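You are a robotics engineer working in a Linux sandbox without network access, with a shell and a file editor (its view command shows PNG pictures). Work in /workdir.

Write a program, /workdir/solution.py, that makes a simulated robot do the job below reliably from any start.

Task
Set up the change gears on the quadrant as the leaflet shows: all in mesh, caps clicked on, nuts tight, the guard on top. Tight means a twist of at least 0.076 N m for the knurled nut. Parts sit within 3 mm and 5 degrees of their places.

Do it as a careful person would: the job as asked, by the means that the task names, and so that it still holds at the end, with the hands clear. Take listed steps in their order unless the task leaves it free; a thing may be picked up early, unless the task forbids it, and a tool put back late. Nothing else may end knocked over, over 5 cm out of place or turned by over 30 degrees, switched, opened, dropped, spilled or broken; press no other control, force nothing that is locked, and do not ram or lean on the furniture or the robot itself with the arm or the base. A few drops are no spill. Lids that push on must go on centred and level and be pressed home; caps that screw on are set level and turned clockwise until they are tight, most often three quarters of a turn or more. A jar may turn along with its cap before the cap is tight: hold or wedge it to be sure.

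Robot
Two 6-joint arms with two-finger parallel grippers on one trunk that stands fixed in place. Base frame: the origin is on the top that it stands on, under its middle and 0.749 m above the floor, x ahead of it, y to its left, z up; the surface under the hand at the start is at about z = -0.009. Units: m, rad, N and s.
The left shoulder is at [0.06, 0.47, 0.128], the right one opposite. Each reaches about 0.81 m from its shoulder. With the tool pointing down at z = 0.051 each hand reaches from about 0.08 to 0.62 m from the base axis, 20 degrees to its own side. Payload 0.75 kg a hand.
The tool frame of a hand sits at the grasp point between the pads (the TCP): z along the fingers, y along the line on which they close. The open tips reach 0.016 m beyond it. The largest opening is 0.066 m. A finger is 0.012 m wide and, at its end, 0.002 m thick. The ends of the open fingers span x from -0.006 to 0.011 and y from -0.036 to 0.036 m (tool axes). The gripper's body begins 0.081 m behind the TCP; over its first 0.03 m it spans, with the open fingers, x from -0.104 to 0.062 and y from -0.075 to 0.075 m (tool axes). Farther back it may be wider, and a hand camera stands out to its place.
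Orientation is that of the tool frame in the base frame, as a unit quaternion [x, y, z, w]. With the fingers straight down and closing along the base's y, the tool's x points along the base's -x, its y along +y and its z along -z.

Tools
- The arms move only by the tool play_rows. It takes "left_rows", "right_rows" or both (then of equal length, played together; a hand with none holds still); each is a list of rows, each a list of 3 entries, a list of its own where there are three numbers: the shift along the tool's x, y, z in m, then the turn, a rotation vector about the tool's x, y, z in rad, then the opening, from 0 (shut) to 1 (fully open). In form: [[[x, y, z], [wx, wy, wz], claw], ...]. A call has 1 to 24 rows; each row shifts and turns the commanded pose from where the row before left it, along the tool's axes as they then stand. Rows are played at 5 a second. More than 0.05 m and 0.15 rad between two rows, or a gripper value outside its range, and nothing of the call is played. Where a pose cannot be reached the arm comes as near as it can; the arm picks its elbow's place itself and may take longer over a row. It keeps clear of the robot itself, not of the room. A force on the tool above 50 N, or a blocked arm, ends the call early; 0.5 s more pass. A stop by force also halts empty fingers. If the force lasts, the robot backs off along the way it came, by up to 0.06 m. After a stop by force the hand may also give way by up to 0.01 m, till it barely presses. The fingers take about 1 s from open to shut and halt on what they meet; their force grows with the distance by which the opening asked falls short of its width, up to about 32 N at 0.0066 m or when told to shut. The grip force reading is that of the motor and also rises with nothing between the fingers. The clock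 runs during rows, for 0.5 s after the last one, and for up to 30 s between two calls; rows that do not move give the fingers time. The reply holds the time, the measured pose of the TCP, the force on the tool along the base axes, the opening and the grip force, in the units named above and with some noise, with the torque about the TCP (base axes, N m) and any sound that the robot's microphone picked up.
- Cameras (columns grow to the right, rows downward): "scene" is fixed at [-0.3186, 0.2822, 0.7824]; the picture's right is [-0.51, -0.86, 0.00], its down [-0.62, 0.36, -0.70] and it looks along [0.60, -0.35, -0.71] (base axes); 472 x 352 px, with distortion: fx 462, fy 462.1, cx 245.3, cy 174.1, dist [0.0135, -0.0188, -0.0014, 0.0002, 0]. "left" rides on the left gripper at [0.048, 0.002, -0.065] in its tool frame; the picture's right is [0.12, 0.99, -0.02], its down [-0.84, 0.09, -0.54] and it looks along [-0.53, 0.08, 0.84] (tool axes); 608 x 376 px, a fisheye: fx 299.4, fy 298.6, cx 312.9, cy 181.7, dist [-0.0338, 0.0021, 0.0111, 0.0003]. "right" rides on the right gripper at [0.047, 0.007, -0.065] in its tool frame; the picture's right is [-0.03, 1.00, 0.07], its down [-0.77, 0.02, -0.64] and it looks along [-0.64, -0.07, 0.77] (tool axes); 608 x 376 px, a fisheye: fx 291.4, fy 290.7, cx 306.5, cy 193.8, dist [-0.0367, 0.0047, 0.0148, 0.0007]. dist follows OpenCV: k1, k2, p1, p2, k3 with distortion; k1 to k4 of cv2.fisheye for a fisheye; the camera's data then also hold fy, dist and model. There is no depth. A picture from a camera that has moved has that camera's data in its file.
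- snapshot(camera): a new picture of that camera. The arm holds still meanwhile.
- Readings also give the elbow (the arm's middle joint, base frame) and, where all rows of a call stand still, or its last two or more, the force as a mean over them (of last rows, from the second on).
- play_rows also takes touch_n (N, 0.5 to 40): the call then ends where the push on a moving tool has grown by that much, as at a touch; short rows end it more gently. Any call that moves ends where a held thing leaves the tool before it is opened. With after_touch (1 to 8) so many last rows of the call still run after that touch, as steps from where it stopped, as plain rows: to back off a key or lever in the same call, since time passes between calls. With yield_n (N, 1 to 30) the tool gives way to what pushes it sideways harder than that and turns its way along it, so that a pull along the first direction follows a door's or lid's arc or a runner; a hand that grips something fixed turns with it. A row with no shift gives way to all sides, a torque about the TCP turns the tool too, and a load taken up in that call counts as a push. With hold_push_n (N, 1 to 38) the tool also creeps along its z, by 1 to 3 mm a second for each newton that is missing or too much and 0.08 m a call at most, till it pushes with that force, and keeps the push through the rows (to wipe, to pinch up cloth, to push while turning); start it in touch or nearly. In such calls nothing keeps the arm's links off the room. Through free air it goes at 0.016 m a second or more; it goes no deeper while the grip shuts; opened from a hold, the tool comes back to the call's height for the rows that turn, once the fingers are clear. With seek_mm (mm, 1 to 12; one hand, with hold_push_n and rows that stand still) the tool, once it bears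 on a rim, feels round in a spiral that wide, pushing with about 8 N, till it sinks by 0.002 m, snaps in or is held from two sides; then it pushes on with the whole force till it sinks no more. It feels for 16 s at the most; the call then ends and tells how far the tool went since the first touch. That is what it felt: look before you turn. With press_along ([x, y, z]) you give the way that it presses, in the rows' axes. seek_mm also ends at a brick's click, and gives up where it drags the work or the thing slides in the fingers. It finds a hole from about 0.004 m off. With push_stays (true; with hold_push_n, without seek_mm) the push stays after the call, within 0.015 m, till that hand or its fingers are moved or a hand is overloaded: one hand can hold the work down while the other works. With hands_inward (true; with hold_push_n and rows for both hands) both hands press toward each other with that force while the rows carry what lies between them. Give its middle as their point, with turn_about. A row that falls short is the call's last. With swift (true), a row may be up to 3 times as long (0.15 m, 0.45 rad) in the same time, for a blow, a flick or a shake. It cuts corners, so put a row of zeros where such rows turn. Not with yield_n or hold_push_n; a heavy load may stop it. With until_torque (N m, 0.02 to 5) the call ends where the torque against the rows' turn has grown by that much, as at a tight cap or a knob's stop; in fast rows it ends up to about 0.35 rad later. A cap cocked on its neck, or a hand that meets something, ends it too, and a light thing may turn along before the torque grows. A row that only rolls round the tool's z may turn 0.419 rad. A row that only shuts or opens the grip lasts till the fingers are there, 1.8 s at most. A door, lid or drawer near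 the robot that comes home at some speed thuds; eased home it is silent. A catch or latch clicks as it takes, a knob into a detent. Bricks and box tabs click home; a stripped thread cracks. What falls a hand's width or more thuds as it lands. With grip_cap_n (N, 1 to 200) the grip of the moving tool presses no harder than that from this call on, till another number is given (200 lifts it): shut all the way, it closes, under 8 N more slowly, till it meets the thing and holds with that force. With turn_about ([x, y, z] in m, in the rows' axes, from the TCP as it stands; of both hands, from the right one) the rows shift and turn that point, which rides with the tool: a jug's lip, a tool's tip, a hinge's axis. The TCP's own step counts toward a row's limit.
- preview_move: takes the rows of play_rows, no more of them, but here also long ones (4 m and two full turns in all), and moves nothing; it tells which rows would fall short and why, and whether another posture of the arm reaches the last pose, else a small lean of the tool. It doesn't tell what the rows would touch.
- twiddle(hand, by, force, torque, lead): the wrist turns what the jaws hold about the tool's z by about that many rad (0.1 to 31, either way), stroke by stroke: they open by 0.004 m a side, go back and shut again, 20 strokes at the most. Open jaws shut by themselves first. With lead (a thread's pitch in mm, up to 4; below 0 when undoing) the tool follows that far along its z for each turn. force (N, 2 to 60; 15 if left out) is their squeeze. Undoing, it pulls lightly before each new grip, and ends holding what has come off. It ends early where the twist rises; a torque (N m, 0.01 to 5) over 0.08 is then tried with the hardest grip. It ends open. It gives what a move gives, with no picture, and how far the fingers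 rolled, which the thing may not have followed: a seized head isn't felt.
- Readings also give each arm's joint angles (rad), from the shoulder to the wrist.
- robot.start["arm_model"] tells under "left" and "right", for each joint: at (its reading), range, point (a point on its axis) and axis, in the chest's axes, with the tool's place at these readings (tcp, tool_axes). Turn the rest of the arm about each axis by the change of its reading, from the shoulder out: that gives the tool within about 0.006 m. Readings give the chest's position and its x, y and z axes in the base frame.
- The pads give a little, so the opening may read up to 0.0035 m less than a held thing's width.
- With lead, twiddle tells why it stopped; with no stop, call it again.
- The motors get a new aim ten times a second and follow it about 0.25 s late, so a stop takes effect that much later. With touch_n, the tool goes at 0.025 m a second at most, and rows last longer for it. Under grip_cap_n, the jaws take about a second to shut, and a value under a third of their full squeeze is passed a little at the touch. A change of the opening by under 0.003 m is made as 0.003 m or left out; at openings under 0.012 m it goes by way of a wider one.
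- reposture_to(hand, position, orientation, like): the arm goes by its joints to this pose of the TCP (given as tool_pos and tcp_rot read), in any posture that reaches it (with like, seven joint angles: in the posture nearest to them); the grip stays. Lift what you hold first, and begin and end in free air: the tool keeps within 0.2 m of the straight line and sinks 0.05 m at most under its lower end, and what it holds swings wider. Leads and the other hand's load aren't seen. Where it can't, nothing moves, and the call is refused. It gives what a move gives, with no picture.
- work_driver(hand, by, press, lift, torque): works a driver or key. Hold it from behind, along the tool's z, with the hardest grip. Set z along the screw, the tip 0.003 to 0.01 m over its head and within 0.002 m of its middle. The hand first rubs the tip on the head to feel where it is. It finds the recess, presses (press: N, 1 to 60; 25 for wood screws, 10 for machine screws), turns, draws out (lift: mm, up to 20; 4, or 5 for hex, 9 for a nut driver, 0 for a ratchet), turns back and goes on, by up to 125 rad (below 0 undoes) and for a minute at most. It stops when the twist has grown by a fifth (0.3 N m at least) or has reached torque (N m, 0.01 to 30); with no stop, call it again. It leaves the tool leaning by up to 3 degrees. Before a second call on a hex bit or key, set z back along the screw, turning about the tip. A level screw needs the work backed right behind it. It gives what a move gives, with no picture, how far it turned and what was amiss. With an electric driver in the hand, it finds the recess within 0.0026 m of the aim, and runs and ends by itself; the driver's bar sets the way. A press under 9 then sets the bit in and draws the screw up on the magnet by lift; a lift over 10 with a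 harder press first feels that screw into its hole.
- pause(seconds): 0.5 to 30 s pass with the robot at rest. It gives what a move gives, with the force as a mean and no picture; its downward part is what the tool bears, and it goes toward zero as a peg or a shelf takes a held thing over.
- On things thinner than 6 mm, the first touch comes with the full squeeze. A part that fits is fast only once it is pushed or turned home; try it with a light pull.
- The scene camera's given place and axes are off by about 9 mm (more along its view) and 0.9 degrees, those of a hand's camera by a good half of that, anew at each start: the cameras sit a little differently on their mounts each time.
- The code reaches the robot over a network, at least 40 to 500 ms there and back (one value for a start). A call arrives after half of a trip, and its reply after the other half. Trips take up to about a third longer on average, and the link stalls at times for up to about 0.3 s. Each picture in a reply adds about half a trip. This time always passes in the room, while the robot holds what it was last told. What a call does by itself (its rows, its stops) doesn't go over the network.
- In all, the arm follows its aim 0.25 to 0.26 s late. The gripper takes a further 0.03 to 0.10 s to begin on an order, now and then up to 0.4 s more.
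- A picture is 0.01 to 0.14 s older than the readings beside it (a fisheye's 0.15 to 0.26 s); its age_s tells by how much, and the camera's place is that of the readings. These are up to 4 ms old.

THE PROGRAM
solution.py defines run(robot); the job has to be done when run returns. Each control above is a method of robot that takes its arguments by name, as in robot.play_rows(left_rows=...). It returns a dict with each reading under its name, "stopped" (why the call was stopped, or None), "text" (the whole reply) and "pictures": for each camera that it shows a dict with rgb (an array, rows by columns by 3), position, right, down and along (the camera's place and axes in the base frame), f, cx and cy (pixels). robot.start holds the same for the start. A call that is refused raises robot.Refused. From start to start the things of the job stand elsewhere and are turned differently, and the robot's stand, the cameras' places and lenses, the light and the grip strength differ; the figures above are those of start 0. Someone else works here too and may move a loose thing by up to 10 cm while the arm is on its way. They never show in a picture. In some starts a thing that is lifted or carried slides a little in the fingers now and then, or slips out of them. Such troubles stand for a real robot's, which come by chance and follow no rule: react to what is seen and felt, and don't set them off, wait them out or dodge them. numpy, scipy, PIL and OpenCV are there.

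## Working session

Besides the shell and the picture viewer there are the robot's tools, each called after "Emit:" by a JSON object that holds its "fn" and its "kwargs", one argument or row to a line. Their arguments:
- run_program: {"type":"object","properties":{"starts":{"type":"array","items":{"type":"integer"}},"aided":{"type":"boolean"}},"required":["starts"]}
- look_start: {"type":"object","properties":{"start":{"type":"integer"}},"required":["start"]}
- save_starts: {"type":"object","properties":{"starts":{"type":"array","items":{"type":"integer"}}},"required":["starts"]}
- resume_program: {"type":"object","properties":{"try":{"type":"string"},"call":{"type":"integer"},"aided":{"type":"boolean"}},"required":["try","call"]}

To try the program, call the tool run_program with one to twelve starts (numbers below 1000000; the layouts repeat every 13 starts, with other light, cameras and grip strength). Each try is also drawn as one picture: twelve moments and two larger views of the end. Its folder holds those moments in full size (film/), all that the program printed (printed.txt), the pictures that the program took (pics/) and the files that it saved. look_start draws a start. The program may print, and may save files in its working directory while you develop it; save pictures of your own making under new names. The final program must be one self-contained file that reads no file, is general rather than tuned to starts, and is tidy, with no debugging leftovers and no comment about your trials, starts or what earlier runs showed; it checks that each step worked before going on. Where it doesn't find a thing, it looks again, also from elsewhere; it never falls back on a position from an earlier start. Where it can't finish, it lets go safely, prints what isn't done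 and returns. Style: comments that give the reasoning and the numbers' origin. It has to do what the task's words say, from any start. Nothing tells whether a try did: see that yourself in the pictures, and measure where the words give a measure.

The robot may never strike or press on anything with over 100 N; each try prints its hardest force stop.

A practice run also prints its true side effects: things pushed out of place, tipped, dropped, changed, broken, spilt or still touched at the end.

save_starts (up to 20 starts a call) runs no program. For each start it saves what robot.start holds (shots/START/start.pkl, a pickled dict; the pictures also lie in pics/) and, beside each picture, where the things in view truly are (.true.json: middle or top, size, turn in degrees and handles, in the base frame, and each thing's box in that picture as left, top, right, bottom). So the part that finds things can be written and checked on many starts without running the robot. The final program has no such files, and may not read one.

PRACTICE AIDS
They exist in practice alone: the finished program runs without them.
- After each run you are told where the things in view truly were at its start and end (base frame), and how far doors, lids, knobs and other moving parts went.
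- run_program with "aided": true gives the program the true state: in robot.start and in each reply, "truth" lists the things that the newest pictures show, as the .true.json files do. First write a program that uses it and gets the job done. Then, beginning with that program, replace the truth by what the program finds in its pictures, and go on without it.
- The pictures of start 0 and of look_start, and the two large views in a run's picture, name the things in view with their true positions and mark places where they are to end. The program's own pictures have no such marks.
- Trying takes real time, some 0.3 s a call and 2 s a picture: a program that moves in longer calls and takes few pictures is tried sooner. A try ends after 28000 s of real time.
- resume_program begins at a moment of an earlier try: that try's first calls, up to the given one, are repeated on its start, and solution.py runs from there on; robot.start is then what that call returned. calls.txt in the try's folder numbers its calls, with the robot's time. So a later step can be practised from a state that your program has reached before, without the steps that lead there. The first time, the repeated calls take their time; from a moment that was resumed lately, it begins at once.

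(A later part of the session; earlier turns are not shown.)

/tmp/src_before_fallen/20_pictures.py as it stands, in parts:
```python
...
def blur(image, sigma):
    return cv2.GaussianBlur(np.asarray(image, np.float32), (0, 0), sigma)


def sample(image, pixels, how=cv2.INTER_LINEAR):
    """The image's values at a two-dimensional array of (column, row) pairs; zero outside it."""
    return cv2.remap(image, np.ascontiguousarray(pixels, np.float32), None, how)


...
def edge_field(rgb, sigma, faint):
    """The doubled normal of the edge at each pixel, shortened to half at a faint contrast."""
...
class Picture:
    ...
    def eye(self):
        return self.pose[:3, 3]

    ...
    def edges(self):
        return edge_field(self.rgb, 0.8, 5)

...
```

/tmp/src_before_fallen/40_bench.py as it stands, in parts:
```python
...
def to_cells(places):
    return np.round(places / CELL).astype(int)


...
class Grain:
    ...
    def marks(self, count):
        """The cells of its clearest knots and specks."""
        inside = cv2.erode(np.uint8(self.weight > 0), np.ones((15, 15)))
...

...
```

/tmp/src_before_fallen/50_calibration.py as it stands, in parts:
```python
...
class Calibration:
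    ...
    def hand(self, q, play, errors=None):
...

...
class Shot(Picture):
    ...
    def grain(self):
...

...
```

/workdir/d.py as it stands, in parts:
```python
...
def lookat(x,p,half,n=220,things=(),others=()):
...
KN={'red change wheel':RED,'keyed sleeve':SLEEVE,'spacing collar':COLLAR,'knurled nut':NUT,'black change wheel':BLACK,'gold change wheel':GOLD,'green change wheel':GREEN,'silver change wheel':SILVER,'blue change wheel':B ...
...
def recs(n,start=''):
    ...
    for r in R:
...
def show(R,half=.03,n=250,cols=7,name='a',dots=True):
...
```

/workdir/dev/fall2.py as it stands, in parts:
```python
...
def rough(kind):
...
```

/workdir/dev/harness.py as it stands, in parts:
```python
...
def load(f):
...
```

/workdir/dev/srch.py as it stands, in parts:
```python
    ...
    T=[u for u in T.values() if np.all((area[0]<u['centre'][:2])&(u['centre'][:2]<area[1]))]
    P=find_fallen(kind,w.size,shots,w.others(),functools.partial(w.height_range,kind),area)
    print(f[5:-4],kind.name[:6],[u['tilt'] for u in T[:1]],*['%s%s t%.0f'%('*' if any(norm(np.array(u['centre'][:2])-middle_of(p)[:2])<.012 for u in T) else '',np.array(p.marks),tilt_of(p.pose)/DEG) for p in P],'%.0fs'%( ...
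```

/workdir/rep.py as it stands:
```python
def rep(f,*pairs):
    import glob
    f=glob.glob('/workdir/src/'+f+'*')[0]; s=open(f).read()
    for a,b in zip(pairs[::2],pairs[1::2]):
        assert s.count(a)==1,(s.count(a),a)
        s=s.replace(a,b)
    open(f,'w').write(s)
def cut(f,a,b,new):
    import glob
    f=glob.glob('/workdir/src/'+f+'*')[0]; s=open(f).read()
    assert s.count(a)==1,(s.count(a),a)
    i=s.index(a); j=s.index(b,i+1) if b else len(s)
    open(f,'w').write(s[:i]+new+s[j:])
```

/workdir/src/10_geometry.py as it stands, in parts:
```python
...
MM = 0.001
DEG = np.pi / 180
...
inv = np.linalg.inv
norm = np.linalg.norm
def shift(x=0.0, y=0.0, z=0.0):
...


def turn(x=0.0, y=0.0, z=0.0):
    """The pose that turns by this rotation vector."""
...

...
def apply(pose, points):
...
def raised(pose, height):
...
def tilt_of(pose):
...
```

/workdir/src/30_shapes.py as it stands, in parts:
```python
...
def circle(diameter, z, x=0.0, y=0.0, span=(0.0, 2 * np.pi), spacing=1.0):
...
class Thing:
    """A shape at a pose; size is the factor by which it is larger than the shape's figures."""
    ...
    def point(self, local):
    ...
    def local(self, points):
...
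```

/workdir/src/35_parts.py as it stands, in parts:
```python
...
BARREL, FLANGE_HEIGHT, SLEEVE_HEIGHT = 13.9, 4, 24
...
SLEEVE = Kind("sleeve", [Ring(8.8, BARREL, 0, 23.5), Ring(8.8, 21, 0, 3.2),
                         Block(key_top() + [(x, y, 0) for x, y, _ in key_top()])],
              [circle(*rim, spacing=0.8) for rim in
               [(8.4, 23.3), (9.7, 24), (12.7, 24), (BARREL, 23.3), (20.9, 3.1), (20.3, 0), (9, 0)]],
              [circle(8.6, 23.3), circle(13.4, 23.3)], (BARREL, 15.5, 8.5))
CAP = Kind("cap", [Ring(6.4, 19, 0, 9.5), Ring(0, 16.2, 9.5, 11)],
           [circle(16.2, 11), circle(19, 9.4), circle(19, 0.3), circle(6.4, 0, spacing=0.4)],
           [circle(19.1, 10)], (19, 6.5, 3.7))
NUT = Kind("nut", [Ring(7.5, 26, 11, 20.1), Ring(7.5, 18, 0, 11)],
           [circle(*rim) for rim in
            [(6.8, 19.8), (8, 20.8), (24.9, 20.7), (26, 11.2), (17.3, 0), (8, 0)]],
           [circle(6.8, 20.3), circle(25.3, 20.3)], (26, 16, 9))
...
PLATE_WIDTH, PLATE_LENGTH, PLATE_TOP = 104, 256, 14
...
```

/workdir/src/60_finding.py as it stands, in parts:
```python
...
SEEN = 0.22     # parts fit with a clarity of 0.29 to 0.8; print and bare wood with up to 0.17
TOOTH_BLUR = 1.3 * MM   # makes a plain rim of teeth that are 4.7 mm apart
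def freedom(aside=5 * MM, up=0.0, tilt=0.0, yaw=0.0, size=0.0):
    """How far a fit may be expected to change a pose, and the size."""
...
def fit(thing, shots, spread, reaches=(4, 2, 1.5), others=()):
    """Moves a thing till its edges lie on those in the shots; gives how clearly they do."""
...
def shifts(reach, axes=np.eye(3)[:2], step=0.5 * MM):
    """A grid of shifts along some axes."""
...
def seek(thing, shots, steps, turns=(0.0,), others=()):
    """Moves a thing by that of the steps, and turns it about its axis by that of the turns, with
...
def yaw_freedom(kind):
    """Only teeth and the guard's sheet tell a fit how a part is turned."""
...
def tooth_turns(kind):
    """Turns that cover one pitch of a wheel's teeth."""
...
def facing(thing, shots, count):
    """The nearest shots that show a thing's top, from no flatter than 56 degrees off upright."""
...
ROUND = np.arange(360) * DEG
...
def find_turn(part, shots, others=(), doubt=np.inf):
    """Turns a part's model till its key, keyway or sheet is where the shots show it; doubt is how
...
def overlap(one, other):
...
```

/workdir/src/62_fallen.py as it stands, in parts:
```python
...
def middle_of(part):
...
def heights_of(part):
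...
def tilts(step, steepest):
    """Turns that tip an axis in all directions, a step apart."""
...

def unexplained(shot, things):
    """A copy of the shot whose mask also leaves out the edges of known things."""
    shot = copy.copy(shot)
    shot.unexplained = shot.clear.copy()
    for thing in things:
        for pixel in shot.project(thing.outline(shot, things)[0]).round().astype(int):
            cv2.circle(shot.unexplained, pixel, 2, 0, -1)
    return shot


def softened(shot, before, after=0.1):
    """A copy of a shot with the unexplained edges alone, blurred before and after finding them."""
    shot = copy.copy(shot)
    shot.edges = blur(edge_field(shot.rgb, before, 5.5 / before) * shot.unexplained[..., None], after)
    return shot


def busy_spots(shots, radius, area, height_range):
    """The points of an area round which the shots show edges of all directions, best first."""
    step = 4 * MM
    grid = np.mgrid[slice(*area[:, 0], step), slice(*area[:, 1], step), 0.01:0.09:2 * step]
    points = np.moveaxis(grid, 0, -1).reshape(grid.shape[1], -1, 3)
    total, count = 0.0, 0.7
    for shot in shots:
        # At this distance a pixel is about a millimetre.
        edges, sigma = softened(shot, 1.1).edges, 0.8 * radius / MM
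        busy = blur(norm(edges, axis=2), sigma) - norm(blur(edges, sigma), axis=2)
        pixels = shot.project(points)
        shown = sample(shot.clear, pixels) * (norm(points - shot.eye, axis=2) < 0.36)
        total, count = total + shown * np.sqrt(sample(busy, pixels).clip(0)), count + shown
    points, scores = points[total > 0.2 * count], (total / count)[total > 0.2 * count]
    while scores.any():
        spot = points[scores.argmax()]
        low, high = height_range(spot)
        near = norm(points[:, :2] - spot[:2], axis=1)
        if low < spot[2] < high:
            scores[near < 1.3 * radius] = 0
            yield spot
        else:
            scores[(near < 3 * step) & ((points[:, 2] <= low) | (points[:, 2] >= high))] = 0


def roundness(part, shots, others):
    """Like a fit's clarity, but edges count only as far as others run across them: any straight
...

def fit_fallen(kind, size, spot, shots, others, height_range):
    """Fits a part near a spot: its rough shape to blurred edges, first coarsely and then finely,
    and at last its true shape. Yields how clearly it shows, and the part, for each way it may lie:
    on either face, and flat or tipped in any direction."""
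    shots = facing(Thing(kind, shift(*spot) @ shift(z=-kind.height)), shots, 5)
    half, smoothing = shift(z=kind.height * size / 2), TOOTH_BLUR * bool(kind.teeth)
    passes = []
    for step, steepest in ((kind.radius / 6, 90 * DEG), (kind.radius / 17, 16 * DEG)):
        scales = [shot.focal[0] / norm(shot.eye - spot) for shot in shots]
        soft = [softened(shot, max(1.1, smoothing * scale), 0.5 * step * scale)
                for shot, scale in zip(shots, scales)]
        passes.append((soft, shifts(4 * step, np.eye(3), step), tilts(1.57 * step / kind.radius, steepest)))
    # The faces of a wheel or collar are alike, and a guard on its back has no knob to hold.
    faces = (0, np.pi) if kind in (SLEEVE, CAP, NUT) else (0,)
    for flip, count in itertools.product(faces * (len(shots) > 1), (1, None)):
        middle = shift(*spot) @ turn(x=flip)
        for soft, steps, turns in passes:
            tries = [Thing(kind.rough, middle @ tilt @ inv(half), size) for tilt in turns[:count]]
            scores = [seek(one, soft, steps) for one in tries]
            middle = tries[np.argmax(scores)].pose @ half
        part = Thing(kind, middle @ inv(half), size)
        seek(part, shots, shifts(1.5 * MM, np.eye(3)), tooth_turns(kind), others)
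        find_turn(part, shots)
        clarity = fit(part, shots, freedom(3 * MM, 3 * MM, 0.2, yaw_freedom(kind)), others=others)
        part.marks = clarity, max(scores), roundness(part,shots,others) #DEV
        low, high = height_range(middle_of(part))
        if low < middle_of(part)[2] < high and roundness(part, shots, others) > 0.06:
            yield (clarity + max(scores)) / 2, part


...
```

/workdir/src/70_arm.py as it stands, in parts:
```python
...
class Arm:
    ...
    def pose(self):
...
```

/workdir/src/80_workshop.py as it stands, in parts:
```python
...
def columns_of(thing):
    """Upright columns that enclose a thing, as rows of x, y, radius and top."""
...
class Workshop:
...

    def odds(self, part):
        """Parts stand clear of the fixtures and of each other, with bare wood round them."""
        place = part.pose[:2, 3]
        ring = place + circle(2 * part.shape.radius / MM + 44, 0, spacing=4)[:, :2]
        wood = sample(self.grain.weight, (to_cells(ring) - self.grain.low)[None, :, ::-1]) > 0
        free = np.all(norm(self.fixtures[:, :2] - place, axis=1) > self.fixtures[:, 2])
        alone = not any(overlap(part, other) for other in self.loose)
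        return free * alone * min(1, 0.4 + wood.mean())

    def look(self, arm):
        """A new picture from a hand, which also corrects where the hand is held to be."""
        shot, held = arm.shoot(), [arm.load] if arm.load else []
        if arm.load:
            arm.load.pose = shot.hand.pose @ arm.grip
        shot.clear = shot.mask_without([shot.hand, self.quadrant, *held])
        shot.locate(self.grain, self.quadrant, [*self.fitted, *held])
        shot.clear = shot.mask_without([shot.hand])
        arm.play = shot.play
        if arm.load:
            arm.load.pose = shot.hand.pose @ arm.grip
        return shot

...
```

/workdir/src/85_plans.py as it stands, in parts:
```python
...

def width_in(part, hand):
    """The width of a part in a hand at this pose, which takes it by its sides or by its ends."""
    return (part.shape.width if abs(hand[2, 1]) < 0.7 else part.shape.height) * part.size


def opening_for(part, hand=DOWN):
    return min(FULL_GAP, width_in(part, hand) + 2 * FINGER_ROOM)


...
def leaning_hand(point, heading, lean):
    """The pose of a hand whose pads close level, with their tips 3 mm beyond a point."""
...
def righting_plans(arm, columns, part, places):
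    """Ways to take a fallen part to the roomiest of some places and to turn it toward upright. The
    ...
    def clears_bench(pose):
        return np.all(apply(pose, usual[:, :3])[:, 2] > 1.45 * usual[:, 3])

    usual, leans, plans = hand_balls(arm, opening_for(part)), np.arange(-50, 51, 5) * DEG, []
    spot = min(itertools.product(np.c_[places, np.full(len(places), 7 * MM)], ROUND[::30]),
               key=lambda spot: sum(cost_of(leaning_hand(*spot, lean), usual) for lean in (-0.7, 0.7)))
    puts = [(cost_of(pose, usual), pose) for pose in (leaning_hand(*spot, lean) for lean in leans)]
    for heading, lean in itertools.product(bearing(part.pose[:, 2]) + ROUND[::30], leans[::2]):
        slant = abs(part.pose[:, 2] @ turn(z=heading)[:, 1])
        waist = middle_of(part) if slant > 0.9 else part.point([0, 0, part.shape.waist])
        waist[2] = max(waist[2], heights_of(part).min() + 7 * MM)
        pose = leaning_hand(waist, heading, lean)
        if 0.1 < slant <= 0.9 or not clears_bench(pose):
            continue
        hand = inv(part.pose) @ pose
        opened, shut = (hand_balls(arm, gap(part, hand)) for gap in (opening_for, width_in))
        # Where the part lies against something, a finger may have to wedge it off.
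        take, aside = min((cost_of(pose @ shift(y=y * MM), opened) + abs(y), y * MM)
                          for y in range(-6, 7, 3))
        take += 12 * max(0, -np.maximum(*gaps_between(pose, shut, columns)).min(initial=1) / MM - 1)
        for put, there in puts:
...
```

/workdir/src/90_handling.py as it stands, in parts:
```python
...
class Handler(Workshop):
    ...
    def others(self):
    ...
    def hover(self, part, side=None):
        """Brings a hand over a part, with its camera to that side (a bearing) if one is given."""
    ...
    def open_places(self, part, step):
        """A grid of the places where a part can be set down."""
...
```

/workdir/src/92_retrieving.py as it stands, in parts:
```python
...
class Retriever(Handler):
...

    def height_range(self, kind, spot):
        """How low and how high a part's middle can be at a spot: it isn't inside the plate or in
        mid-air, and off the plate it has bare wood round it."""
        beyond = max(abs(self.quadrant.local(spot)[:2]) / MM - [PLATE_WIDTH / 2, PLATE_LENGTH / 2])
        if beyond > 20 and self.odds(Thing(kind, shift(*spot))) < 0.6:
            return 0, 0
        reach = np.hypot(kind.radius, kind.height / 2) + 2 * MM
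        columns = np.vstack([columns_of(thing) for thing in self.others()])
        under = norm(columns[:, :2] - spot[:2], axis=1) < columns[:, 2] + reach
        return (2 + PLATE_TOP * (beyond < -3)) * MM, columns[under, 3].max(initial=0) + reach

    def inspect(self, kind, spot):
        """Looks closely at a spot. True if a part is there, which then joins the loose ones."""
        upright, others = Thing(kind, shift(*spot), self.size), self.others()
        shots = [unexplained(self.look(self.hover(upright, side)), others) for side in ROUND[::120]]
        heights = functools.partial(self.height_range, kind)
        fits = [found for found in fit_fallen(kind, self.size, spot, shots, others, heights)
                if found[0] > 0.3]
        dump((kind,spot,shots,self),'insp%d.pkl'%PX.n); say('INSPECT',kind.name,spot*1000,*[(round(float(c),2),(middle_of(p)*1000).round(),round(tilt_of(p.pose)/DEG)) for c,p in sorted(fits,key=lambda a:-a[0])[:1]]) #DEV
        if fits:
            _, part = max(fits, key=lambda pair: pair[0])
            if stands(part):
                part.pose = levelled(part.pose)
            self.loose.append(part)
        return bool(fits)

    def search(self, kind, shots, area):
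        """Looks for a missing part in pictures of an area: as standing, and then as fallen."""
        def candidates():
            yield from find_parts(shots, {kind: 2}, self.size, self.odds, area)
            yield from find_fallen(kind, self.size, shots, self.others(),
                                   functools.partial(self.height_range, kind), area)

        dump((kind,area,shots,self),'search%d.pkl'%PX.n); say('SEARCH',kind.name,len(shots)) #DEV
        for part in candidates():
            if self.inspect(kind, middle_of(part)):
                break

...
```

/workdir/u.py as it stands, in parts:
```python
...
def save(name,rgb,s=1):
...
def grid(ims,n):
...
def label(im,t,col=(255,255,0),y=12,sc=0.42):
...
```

View /workdir/v/a.png

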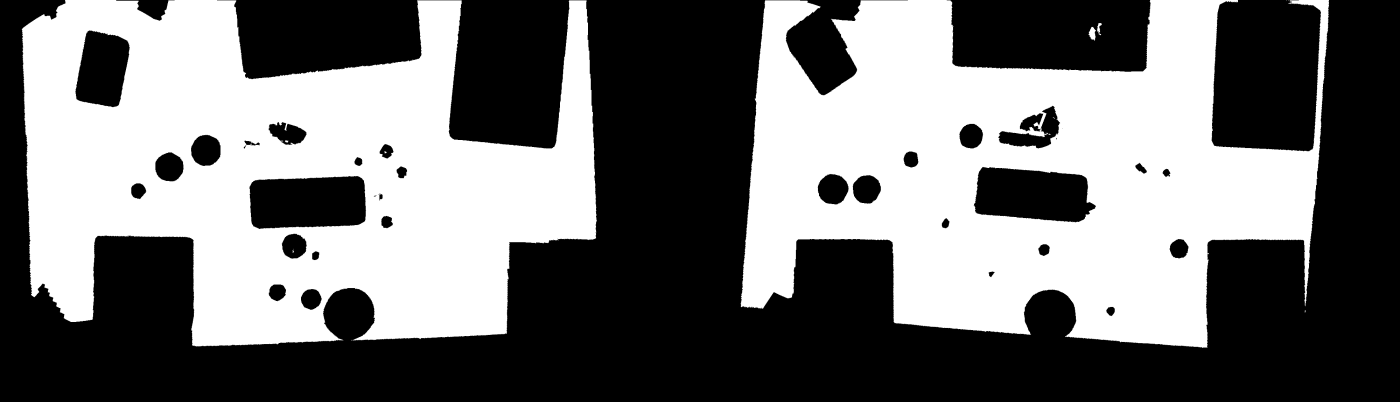

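```bash
cd /workdir && cat > /tmp/e.py <<'E'
from rep import *
rep('62','def busy_spots(shots, radius, area, height_range):','def busy_spots(shots, radius, area, support):',
'''        low, high = height_range(spot)
''','''        low, high = np.add(support(spot), [2 * MM, radius + 6 * MM])
''',
'''def unexplained(''','''def ways_to_lie(kind):
    """Groups of turns in which a part may lie, each with whether it then rests on a flat. That it
    does at the tilts at which its middle is lowest; leaning or hanging, it may have any tilt."""
    points = kind.rough.edges[:, :3] - [0, 0, kind.height / 2]
    heights = [-apply(turn(y=tilt), points)[:, 2].min() for tilt in ROUND]
    # The faces of a wheel or collar are alike, and a guard on its back has no knob to hold.
    flips = (0, np.pi) if kind in (SLEEVE, CAP, NUT) else (0,)
    for k in range(90 * len(flips) + 1):
        if heights[k] <= min(heights[k + d] for d in range(-12, 13)):
            yield True, [turn(z=yaw) @ turn(y=k * DEG) for yaw in ROUND[::8 if k % 180 else 360]]
    for flip in flips:
        yield False, [turn(x=flip) @ tilt for tilt in tilts(15 * DEG, 90 * DEG)]


def unexplained(''')
cut('62','def fit_fallen',None,'''def fit_fallen(kind, size, spot, shots, others, support):
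    """Fits a part near a spot: its rough shape to blurred edges, first coarsely and then finely,
    and at last its true shape. Yields how clearly it shows, and the part, for each way to lie."""
    def best_of(middles, step, resting):
        tries = [Thing(kind, middle @ inv(half), size) for middle in middles]
        for one in tries:
            one.pose, one.shape = raised(one.pose, resting * (flat - heights_of(one).min())), kind.rough
        steps = shifts((4 + 2 * resting) * step, np.eye(3)[:3 - resting], step)
        scores = [seek(one, soft[step], steps) for one in tries]
        return max(scores), tries[np.argmax(scores)].pose @ half

    shots = facing(Thing(kind, shift(*spot) @ shift(z=-kind.height)), shots, 5)
    half, (flat, _) = shift(z=kind.height * size / 2), support(spot)
    coarse, fine = kind.radius / 6, kind.radius / 17
    scales = [shot.focal[0] / norm(shot.eye - spot) for shot in shots]
    soft = {step: [softened(shot, max(1.1, bool(kind.teeth) * TOOTH_BLUR * scale), step * scale / 2)
                   for shot, scale in zip(shots, scales)] for step in (coarse, fine)}
    for resting, turns in ways_to_lie(kind) if len(shots) > 1 else ():
        _, middle = best_of([shift(*spot) @ one for one in turns], coarse, resting)
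        around = [middle @ tilt for tilt in tilts(5 * DEG, 0 if resting else 15 * DEG)]
        score, middle = best_of(around, fine, resting)
        part = Thing(kind, middle @ inv(half), size)
        seek(part, shots, shifts(1.5 * MM, np.eye(3)[:3 - resting]), tooth_turns(kind), others)
        find_turn(part, shots)
        up, tilt = (0.7 * MM, 0.04) if resting else (3 * MM, 0.2)
        clarity = fit(part, shots, freedom(3 * MM, up, tilt, yaw_freedom(kind)), others=others)
        part.marks = clarity, score, roundness(part,shots,others), resting #DEV
        low, high = np.add(support(middle_of(part)), [-3 * MM, 3 * MM])
        if low < heights_of(part).min() < high and roundness(part, shots, others) > 0.06:
            yield (clarity + score) / 2 * (1 if resting else 0.9), part


def find_fallen(kind, size, shots, others, support, area):
    """The three likeliest poses of a part in an area."""
    shots = [unexplained(shot, others) for shot in shots]
    fits = [found for spot in itertools.islice(busy_spots(shots, kind.radius, area, support), 14)
            for found in fit_fallen(kind, size, spot, shots, others, support)]
    parts = []
    for clarity, part in sorted(fits, key=lambda pair: -pair[0]):
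        if clarity > SEEN and not any(overlap(part, other) for other in parts):
            parts.append(part)
    return parts[:3]
''')
cut('92','    def height_range(','    def inspect(','''    def support(self, kind, spot):
        """The heights of the flat under a spot and of the highest thing that could hold a part up
        there. Away from the plate and from bare wood, what looks like a part is something else."""
        beyond = max(abs(self.quadrant.local(spot)[:2]) / MM - [PLATE_WIDTH / 2, PLATE_LENGTH / 2])
        if beyond > 20 and max(self.wood_round(spot[:2], radius) for radius in (2 * MM, 45 * MM)) < 0.7:
            return 0.0, -1.0
        columns = np.vstack([columns_of(thing) for thing in self.others()])
        under = norm(columns[:, :2] - spot[:2], axis=1) < columns[:, 2] + kind.radius + 4 * MM
        return PLATE_TOP * MM * self.size * (beyond < -1), columns[under, 3].max(initial=0)

''')
rep('92','''        heights = functools.partial(self.height_range, kind)
        fits = [found for found in fit_fallen(kind, self.size, spot, shots, others, heights)
                if found[0] > 0.3]
''','''        support = functools.partial(self.support, kind)
        fits = [found for found in fit_fallen(kind, self.size, spot, shots, others, support)
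                if found[0] > 0.25]
''','self.height_range, kind), area','self.support, kind), area')
cut('80','    def odds(','    def look(','''    def wood_round(self, place, radius):
        """The share of a circle round a place where the survey saw bare wood."""
        ring = place + circle(2 * radius / MM, 0, spacing=4)[:, :2]
        return np.mean(sample(self.grain.weight, (to_cells(ring) - self.grain.low)[None, :, ::-1]) > 0)

    def odds(self, part):
        """Parts stand clear of the fixtures and of each other, with bare wood round them."""
        place = part.pose[:2, 3]
        free = np.all(norm(self.fixtures[:, :2] - place, axis=1) > self.fixtures[:, 2])
        alone = not any(overlap(part, other) for other in self.loose)
        return free * alone * min(1, 0.4 + self.wood_round(place, part.shape.radius + 22 * MM))

''')
E
PYTHONPATH=. python /tmp/e.py; sed -i 's/w.height_range/w.support/' dev/srch.py; cat > dev/insp.py <<'E'
exec(open('d.py').read())
import re
for f in sorted(glob.glob(sys.argv[1]),key=lambda f:[int(x) for x in re.findall(r'\d+',f)])[int(sys.argv[2])::2]:
    kind,spot,shots,w=load(f)
    if len(sys.argv)>3 and not re.search(sys.argv[3],kind.name): continue
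    if '031_start21' in f and int(re.findall(r'\d+',f)[-1])>1700: continue
    T=[u for x in shots for u in x.truth or [] if KN.get(u['name']) is kind and norm(np.array(u['centre'][:2])-spot[:2])<.022]
    if w.support(kind,spot)[1]<0 and not T: continue
    O=w.others(); shots=[unexplained(x,O) for x in shots]; t=time.time()
    F=list(fit_fallen(kind,w.size,spot,shots,O,functools.partial(w.support,kind)))
    if not F: print(f[6:8],f[14:-4],kind.name[:6],'0.00','TRUE' if T else '-'); continue
    c,p=max(F,key=lambda a:a[0]); m=middle_of(p)
    print(f[6:8],f[14:-4],kind.name[:6],'%.2f'%c,np.array(p.marks),'z%.0f t%.0f'%(m[2]*1000,tilt_of(p.pose)/DEG),'TRUE %d'%T[0]['tilt'] if T else '-',flush=True)
E
(for k in 0 1; do timeout 570 python dev/insp.py 'runs/03[12]_start*/insp*.pkl' $k > /tmp/o$k 2>&1 & done; wait; cat /tmp/o0 /tmp/o1 | wc -l; cat /tmp/o0 /tmp/o1 | sed 's/gold w/gold/' | awk '{t=$0; c=$4+0} /TRUE/{ d=substr($(NF-2),2)-$NF; if(d<0)d=-d; if(c<0.42 || (d>8 && d<172)) print t; next} c>0.15{print t}' | sort -k3,4 | cut -c1-100)
```

```text
116
31 17/insp368 cap 0.16 [0.13 0.19 0.08 1.  ] z19 t0 -
31 17/insp389 cap 0.23 [0.19 0.27 0.1  1.  ] z19 t0 -
31 17/insp550 cap 0.40 [0.3  0.5  0.27 1.  ] z9 t90 TRUE 90
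32 15/insp1280 cap 0.55 [0.5  0.6  0.26 1.  ] z9 t90 -
31 21/insp396 cap 0.60 [0.59 0.74 0.5  0.  ] z10 t168 TRUE 180
32 15/insp1324 cap 0.73 [0.65 0.8  0.59 1.  ] z5 t0 -
32 20/insp1258 cap 0.75 [0.7  0.79 0.64 1.  ] z5 t0 -
32 15/insp1237 cap 0.80 [0.79 0.82 0.75 1.  ] z5 t180 -
31 21/insp1684 collar 0.34 [0.26 0.43 0.22 1.  ] z5 t0 TRUE 0
32 20/insp1138 collar 0.71 [0.69 0.72 0.66 1.  ] z5 t0 -
31 16/insp331 green  0.23 [0.12 0.34 0.09 1.  ] z5 t0 -
31 21/insp732 nut 0.32 [0.39 0.32 0.21 0.  ] z11 t68 TRUE 68
32 20/insp1651 nut 0.34 [0.38 0.29 0.23 1.  ] z12 t70 TRUE 68
32 20/insp1900 nut 0.34 [0.38 0.3  0.23 1.  ] z12 t70 TRUE 68
32 20/insp2151 nut 0.34 [0.37 0.32 0.24 1.  ] z12 t70 TRUE 68
32 20/insp2401 nut 0.34 [0.38 0.3  0.23 1.  ] z12 t70 TRUE 68
31 16/insp1156 nut 0.35 [0.4  0.37 0.15 0.  ] z27 t90 TRUE 90
31 14/insp680 nut 0.36 [0.35 0.37 0.26 1.  ] z11 t70 TRUE 68
31 21/insp688 nut 0.36 [0.34 0.38 0.26 1.  ] z10 t180 TRUE 180
31 16/insp1023 nut 0.37 [0.44 0.38 0.16 0.  ] z27 t90 TRUE 90
31 16/insp1090 nut 0.37 [0.44 0.38 0.17 0.  ] z27 t90 TRUE 90
32 20/insp1591 nut 0.37 [0.38 0.36 0.27 1.  ] z12 t70 TRUE 68
31 14/insp635 nut 0.39 [0.37 0.41 0.29 1.  ] z10 t180 TRUE 180
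32 20/insp1549 nut 0.39 [0.39 0.39 0.29 1.  ] z10 t180 TRUE 180
31 21/insp777 nut 0.41 [0.47 0.35 0.44 1.  ] z10 t0 TRUE 0
31 21/insp632 nut 0.51 [0.5  0.64 0.42 0.  ] z55 t9 TRUE 0
32 15/insp544 red wh 0.63 [0.73 0.54 0.68 1.  ] z5 t0 TRUE 0
32 45/insp335 sleeve 0.00 TRUE
32 22/insp419 sleeve 0.26 [0.26 0.26 0.13 1.  ] z9 t100 TRUE 100
32 45/insp277 sleeve 0.26 [0.17 0.36 0.09 1.  ] z9 t100 TRUE 100
32 22/insp657 sleeve 0.27 [0.28 0.27 0.12 1.  ] z9 t100 TRUE 100
```

```bash
cd /workdir && cat > /tmp/a.py <<'E'
exec(open('d.py').read())
ims=[]
cases=[(32,45,277),(32,45,335),(32,22,419),(32,22,657),(32,20,1651),(31,21,396),(31,17,389),(31,17,368),(31,16,331),(32,22,597)]
for n,s,c in cases:
    kind,spot,shots,w=load('runs/0%d_start%d/insp%d.pkl'%(n,s,c)); O=w.others(); shots=[unexplained(x,O) for x in shots]; out=[]
    for sg,fa in [(1.1,5.5),(1.1,2.5),(1.5,2.)]:
        def softened(shot, before, after=0.1):
            shot = copy.copy(shot); before=max(before,sg)
            shot.edges = blur(edge_field(shot.rgb, before, fa / before) * shot.unexplained[..., None], after)
            return shot
        F=sorted(fit_fallen(kind,w.size,spot,shots,O,functools.partial(w.support,kind)),key=lambda a:-a[0])
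        out+=['%s t%.0f'%(np.array(p.marks[:3]),tilt_of(p.pose)/DEG) for c,p in F[:1]] or ['none']
    print(s,c,kind.name,*out)
    ims+=[label(lookat(x,spot,.03,260,[p for c,p in F[:1]]),'%d %d'%(s,c)) for x in shots]
save('a',grid(ims[:18],6))
E
python /tmp/a.py | sed 's/array//g'
```

```text
45 277 sleeve [0.17 0.36 0.09] t100 [0.15 0.41 0.08] t100 [0.16 0.48 0.09] t100
45 335 sleeve none [0.17 0.19 0.14] t180 none
22 419 sleeve [0.26 0.26 0.13] t100 [0.26 0.38 0.12] t100 [0.26 0.45 0.12] t100
22 657 sleeve [0.28 0.27 0.12] t100 [0.28 0.38 0.12] t100 [0.28 0.44 0.12] t100
20 1651 nut [0.38 0.29 0.23] t70 [0.38 0.44 0.23] t70 [0.38 0.49 0.23] t70
21 396 cap [0.59 0.74 0.5 ] t168 [0.59 0.8  0.5 ] t168 [0.75 0.81 0.72] t177
17 389 cap [0.19 0.27 0.1 ] t0 [0.16 0.42 0.11] t0 [0.16 0.57 0.11] t0
17 368 cap [0.13 0.19 0.08] t0 [0.11 0.35 0.07] t0 [0.11 0.48 0.08] t0
16 331 green wheel [0.12 0.34 0.09] t0 [0.12 0.48 0.09] t0 [0.12 0.51 0.09] t0
22 597 sleeve none none none
```

View /workdir/v/a.png

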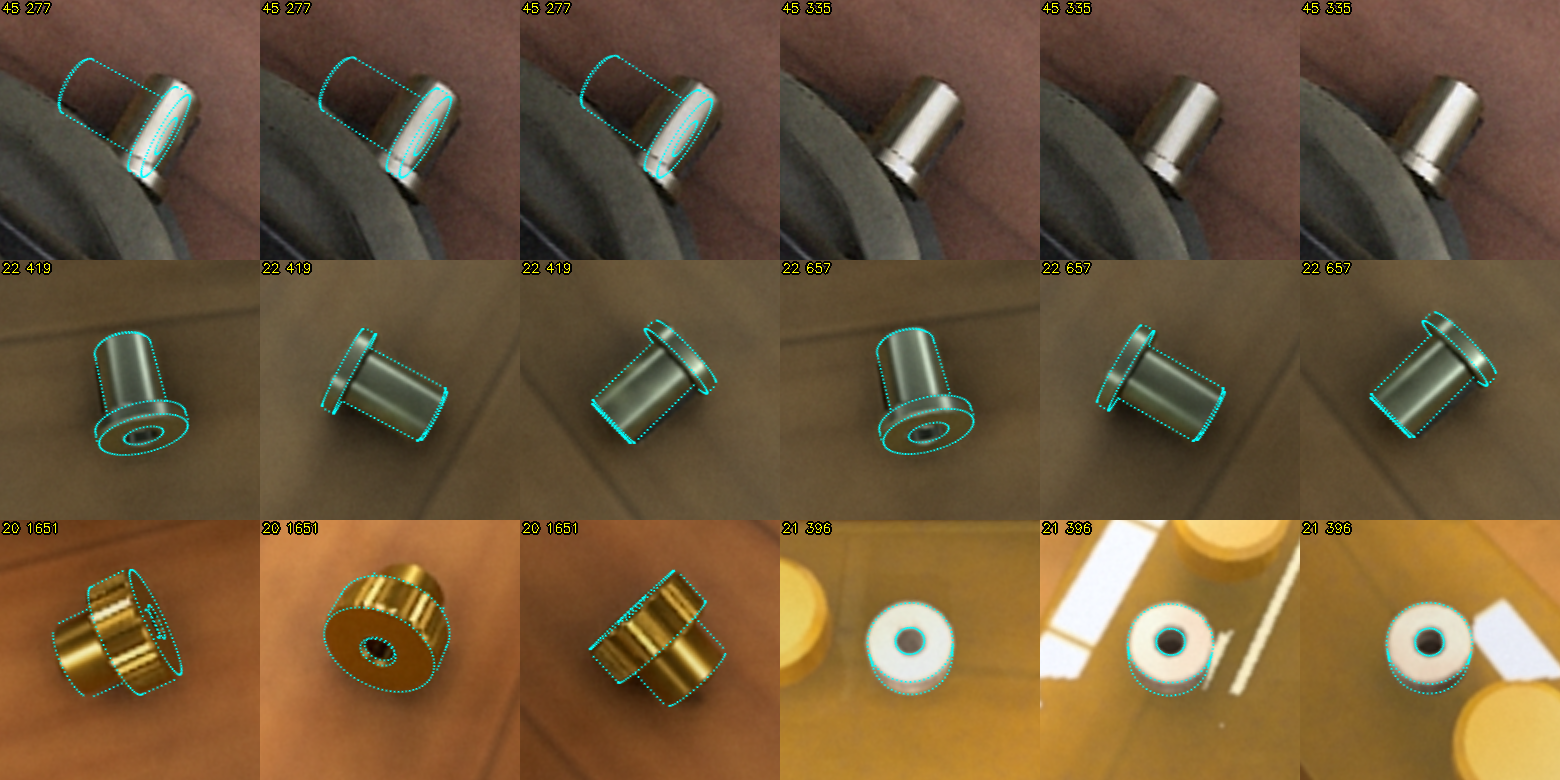

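```bash
cd /workdir && cat > /tmp/e.py <<'E'
from rep import *
rep('62','5.5 / before','4 / before','''        if low < heights_of(part).min() < high and roundness(part, shots, others) > 0.06:
''','''        if (clarity > 0.2 and low < heights_of(part).min() < high
                and roundness(part, shots, others) > 0.06):
''','shift(z=-kind.height)), shots, 5)','shift(z=-kind.height)), shots, 5)')
E
PYTHONPATH=. python /tmp/e.py; cat > /tmp/a.py <<'E'
exec(open('d.py').read())
ims=[]
for n,s,c0,c in [(32,45,218,277),(32,22,403,419)]:
    kind,area,far,w=load('runs/0%d_start%d/search%d.pkl'%(n,s,c0)); sup=functools.partial(w.support,kind); t=time.time()
    P=find_fallen(kind,w.size,far,w.others(),sup,area); print(time.time()-t,[(np.array(p.marks),middle_of(p)*1000,p.pose[:3,2]) for p in P])
    kind,spot,shots,w=load('runs/0%d_start%d/insp%d.pkl'%(n,s,c)); O=w.others(); shots=[unexplained(x,O) for x in shots[:1 if s==45 else 3]+far]
    F=sorted(fit_fallen(kind,w.size,spot,shots,O,sup),key=lambda a:-a[0])
    print([(np.array(p.marks),middle_of(p)*1000,p.pose[:3,2]) for c,p in F[:3]])
    ims+=[label(lookat(x,spot,.04,260,[p for c,p in F[:1]]),'%d %d'%(s,c)) for x in shots[:6]]
    if F:
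        part=F[0][1]; P=sorted([p for a in w.arms for p in righting_plans(a,w.columns(),part,w.open_places(part,.04))],key=lambda p:p.cost)
        print([(round(p.cost),p.arm.side,round(180-tilt_of(part.pose@p.hand)/DEG),round(tilt_of(p.seat)/DEG)) for p in P[:200:20]])
save('a',grid(ims[:18],6))
E
python /tmp/a.py | sed 's/array//g'
```

```text
44.2719361782074 [(([0.3 , 0.35, 0.11, 1.  ]), ([63.32, -8.67,  8.77]), ([ 0.99, -0.  , -0.17]))]
[(([0.28, 0.31, 0.11, 1.  ]), ([63.2 , -8.52,  8.7 ]), ([ 0.98,  0.  , -0.18]))]
[(20, 'right', 40, 15), (83, 'right', 40, 30), (117, 'left', 40, 45), (174, 'right', 30, 45), (192, 'right', 30, 95), (241, 'right', 30, 95), (270, 'right', 20, 120), (326, 'left', 20, 50), (371, 'right', 10, 75), (460, 'left', 10, 90)]
27.911850214004517 [(([0.29, 0.31, 0.23, 1.  ]), ([ 190.33, -304.96,    8.62]), ([-0.98,  0.07, -0.18]))]
[(([0.27, 0.3 , 0.15, 1.  ]), ([ 190.44, -304.83,    8.58]), ([-0.98,  0.07, -0.18])), (([0.28, 0.32, 0.15, 0.  ]), ([ 190.21, -304.76,    7.96]), ([-0.98,  0.12, -0.12])), (([0.26, 0.32, 0.14, 0.  ]), ([ 190.31, -304.9 ,    8.2 ]), ([-0.99,  0.07, -0.15]))]
[(18, 'right', 30, 25), (22, 'right', 30, 40), (25, 'right', 0, 60), (27, 'right', 10, 75), (29, 'right', 0, 70), (32, 'right', 40, 55), (34, 'right', 20, 85), (35, 'right', 10, 100), (35, 'right', 0, 100), (36, 'right', 30, 98)]
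```

View /workdir/v/a.png

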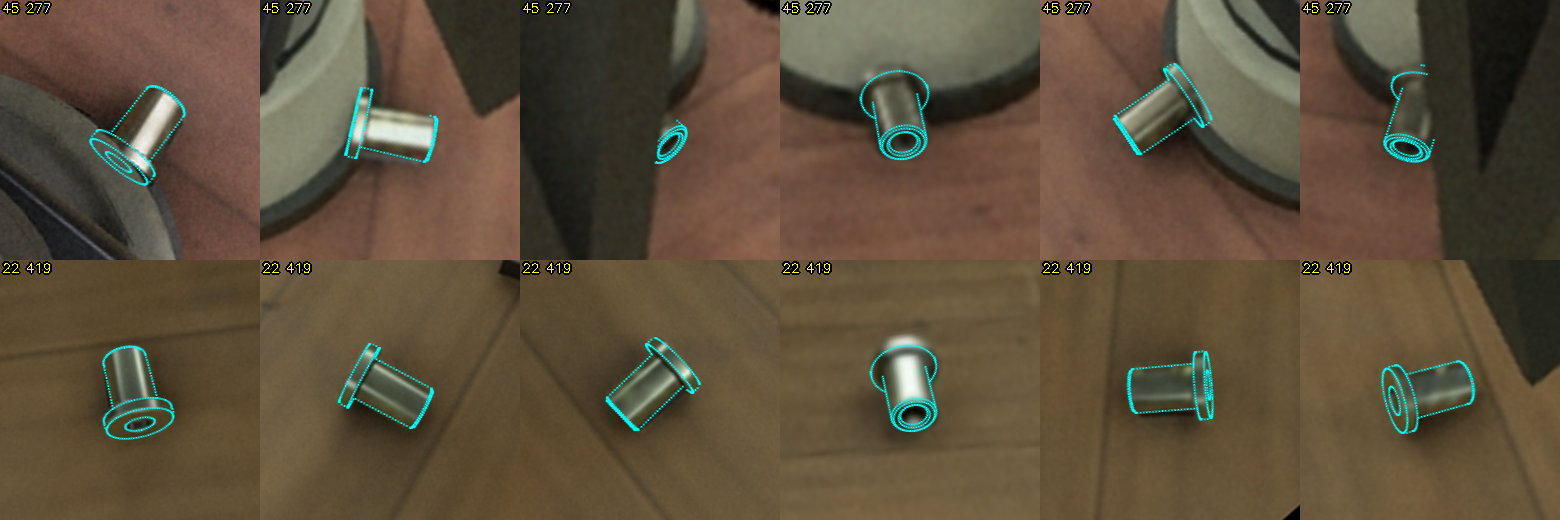

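```bash
cd /workdir && cat > /tmp/e.py <<'E'
from rep import *
cut('85','def width_in','def opening_for','''def hold_of(kind, hand):
    """The width by which a hand at this pose takes a part, and at what height of the part."""
    if abs(hand[2, 1]) > 0.7:
        return kind.height, kind.height / 2                 # by its ends
    if kind is SLEEVE and hand[2, 2] > 0.3:
        return 2 * kind.radius, FLANGE_HEIGHT / 2 * MM      # from its underside, by the flange
    return kind.width, kind.waist


def width_in(part, hand):
    return hold_of(part.shape, hand)[0] * part.size


''')
rep('85','''        slant = abs(part.pose[:, 2] @ turn(z=heading)[:, 1])
        waist = middle_of(part) if slant > 0.9 else part.point([0, 0, part.shape.waist])
''','''        hand = inv(part.pose) @ leaning_hand(middle_of(part), heading, lean)
        waist = part.point([0, 0, hold_of(part.shape, hand)[1]])
''','if 0.1 < slant <= 0.9 or','if 0.1 < abs(hand[2, 1]) < 0.9 or')
rep('92','def inspect(self, kind, spot):','def inspect(self, kind, spot, shots=()):',
'''        shots = [unexplained(self.look(self.hover(upright, side)), others) for side in ROUND[::120]]
''','''        for side in ROUND[::120]:
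            new = self.look(self.hover(upright, side))
            shots = [new] + [shot for shot in shots if norm(shot.eye - new.eye) > 0.02]
        shots = [unexplained(shot, others) for shot in shots]
''','if self.inspect(kind, middle_of(part)):','if self.inspect(kind, middle_of(part), shots):')
E
PYTHONPATH=. python /tmp/e.py; ./tl 32 15 1395 1440 120 | grep -v settle;  ./tl 32 15 1565 1580 120 | grep -v settle; cat > /tmp/a.py <<'E'
exec(open('d.py').read())
R=[r for r in recs(32,15) if (1400<r[0]<1430 or 1560<r[0]<1582) and r[2]=='held']
for r in R: print(r[0],tilt_of(r[4][0].pose)/DEG,[(u['tilt'],u['centre']) for u in r[3].truth if 'nut' in u['name']][:2])
show(R,.035,250,6)
E
python /tmp/a.py
```

```text
1396 examine nut 0.46
1397 shut 25.21 23.6
1399 held 0.53 0.53 [-0.03 -0.02 0.08 -0.09 0.56 0.]
1405 held 0.47 0.47 [-0.04 -0.05 0.13 -0.29 0.86 -0.]
1415 down inf [-0.17 -0.11 8.85 -3.84 2.4 2.08] 0.0
1415 down inf [-0.17 -0.11 8.85 -3.84 2.4 2.08] 0.0
1416 down 7.45 [-0.14 -0.18 8.84 -3.94 2.58 3.44] 3.0
1416 down 7.45 [-0.14 -0.18 8.84 -3.94 2.58 3.44] 3.0
1416 down 7.45 [-0.14 -0.18 8.84 -3.94 2.58 3.44] 3.0
1417 down 6.05 [0.52 1.08 8.6 1.41 -1.07 4.41] 5.1
1418 held 0.31 0.51 [-4.97 0. 0.27 1.56 -354.45 -0.27]
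1418 RETRY the nut has swivelled in the fingers
1421 held 0.43 0.43 [-0.11 -0.04 0.2 -0.17 0.42 -0.06]
1421 TROUBLE the nut has swivelled in the fingers
1421 CHECKPOINT trouble t=2085
1427 held 0.47 0.47 [0.01 0. -0.14 0.11 -0.14 -0.]
1434 rested 0.0 1.65 20.45
1438 PLAN nut right 0.23 lean 0.0 [0.33 -0.01] [0.23 -0. 0.04]
1565 down inf [0.52 0.34 10.56 6.41 1.02 -0.42] 0.0
1565 down inf [0.52 0.34 10.56 6.41 1.02 -0.42] 0.0
1566 down 9.16 [0.52 0.34 10.56 6.41 1.02 -0.42] -1.0
1566 down 9.16 [0.52 0.34 10.56 6.41 1.02 -0.42] -1.0
1566 down 9.16 [0.52 0.34 10.56 6.41 1.02 -0.42] -1.0
1567 down 7.76 [0.41 0.16 9.49 6.3 1.14 -0.48] 0.2
1567 down 7.76 [0.41 0.16 9.49 6.3 1.14 -0.48] 0.2
1567 down 7.76 [0.41 0.16 9.49 6.3 1.14 -0.48] 0.2
1568 down 6.36 [0.1 0.91 8.11 7.87 0.6 0.43] 1.8
1568 down 6.36 [0.1 0.91 8.11 7.87 0.6 0.43] 1.8
1568 down 6.36 [0.1 0.91 8.11 7.87 0.6 0.43] 1.8
1569 down 4.96 [0.32 1.41 7.89 9.74 -0.34 0.94] 3.0
1569 down 4.96 [0.32 1.41 7.89 9.74 -0.34 0.94] 3.0
1569 down 4.96 [0.32 1.41 7.89 9.74 -0.34 0.94] 3.0
1570 down 3.56 [0.29 1.45 7.51 10.76 -0.59 0.8] 5.8
1571 held 0.29 0.49 [-4.56 0.01 -0.69 0.91 -351.12 -0.15]
1571 RETRY the nut has swivelled in the fingers
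1574 held 0.48 0.48 [0.1 0.02 -0.5 0.12 0.14 0.04]
1574 TROUBLE the nut has swivelled in the fingers
1574 CHECKPOINT trouble t=2355
1405 0.2803506732854236 [(0, [0.264, -0.339, 0.009]), (0, [0.226, -0.002, 0.063])]
1418 20.27351627467952 [(0, [0.264, -0.339, 0.009]), (20, [0.226, -0.001, 0.053])]
1421 0.2732479573750666 [(0, [0.264, -0.339, 0.009]), (0, [0.226, -0.002, 0.062])]
1427 20.21950323988146 [(0, [0.264, -0.339, 0.009]), (20, [0.328, -0.017, 0.028])]
1561 0.28024923680306346 [(0, [0.235, -0.112, 0.063]), (0, [0.227, -0.002, 0.046])]
1571 19.750825962591954 [(23, [0.237, -0.113, 0.054]), (0, [0.227, -0.002, 0.046])]
1574 0.2689070420227249 [(3, [0.236, -0.114, 0.062]), (0, [0.227, -0.002, 0.046])]
1581 20.48793172696145 [(23, [0.264, -0.336, 0.028]), (0, [0.227, -0.002, 0.046])]
```

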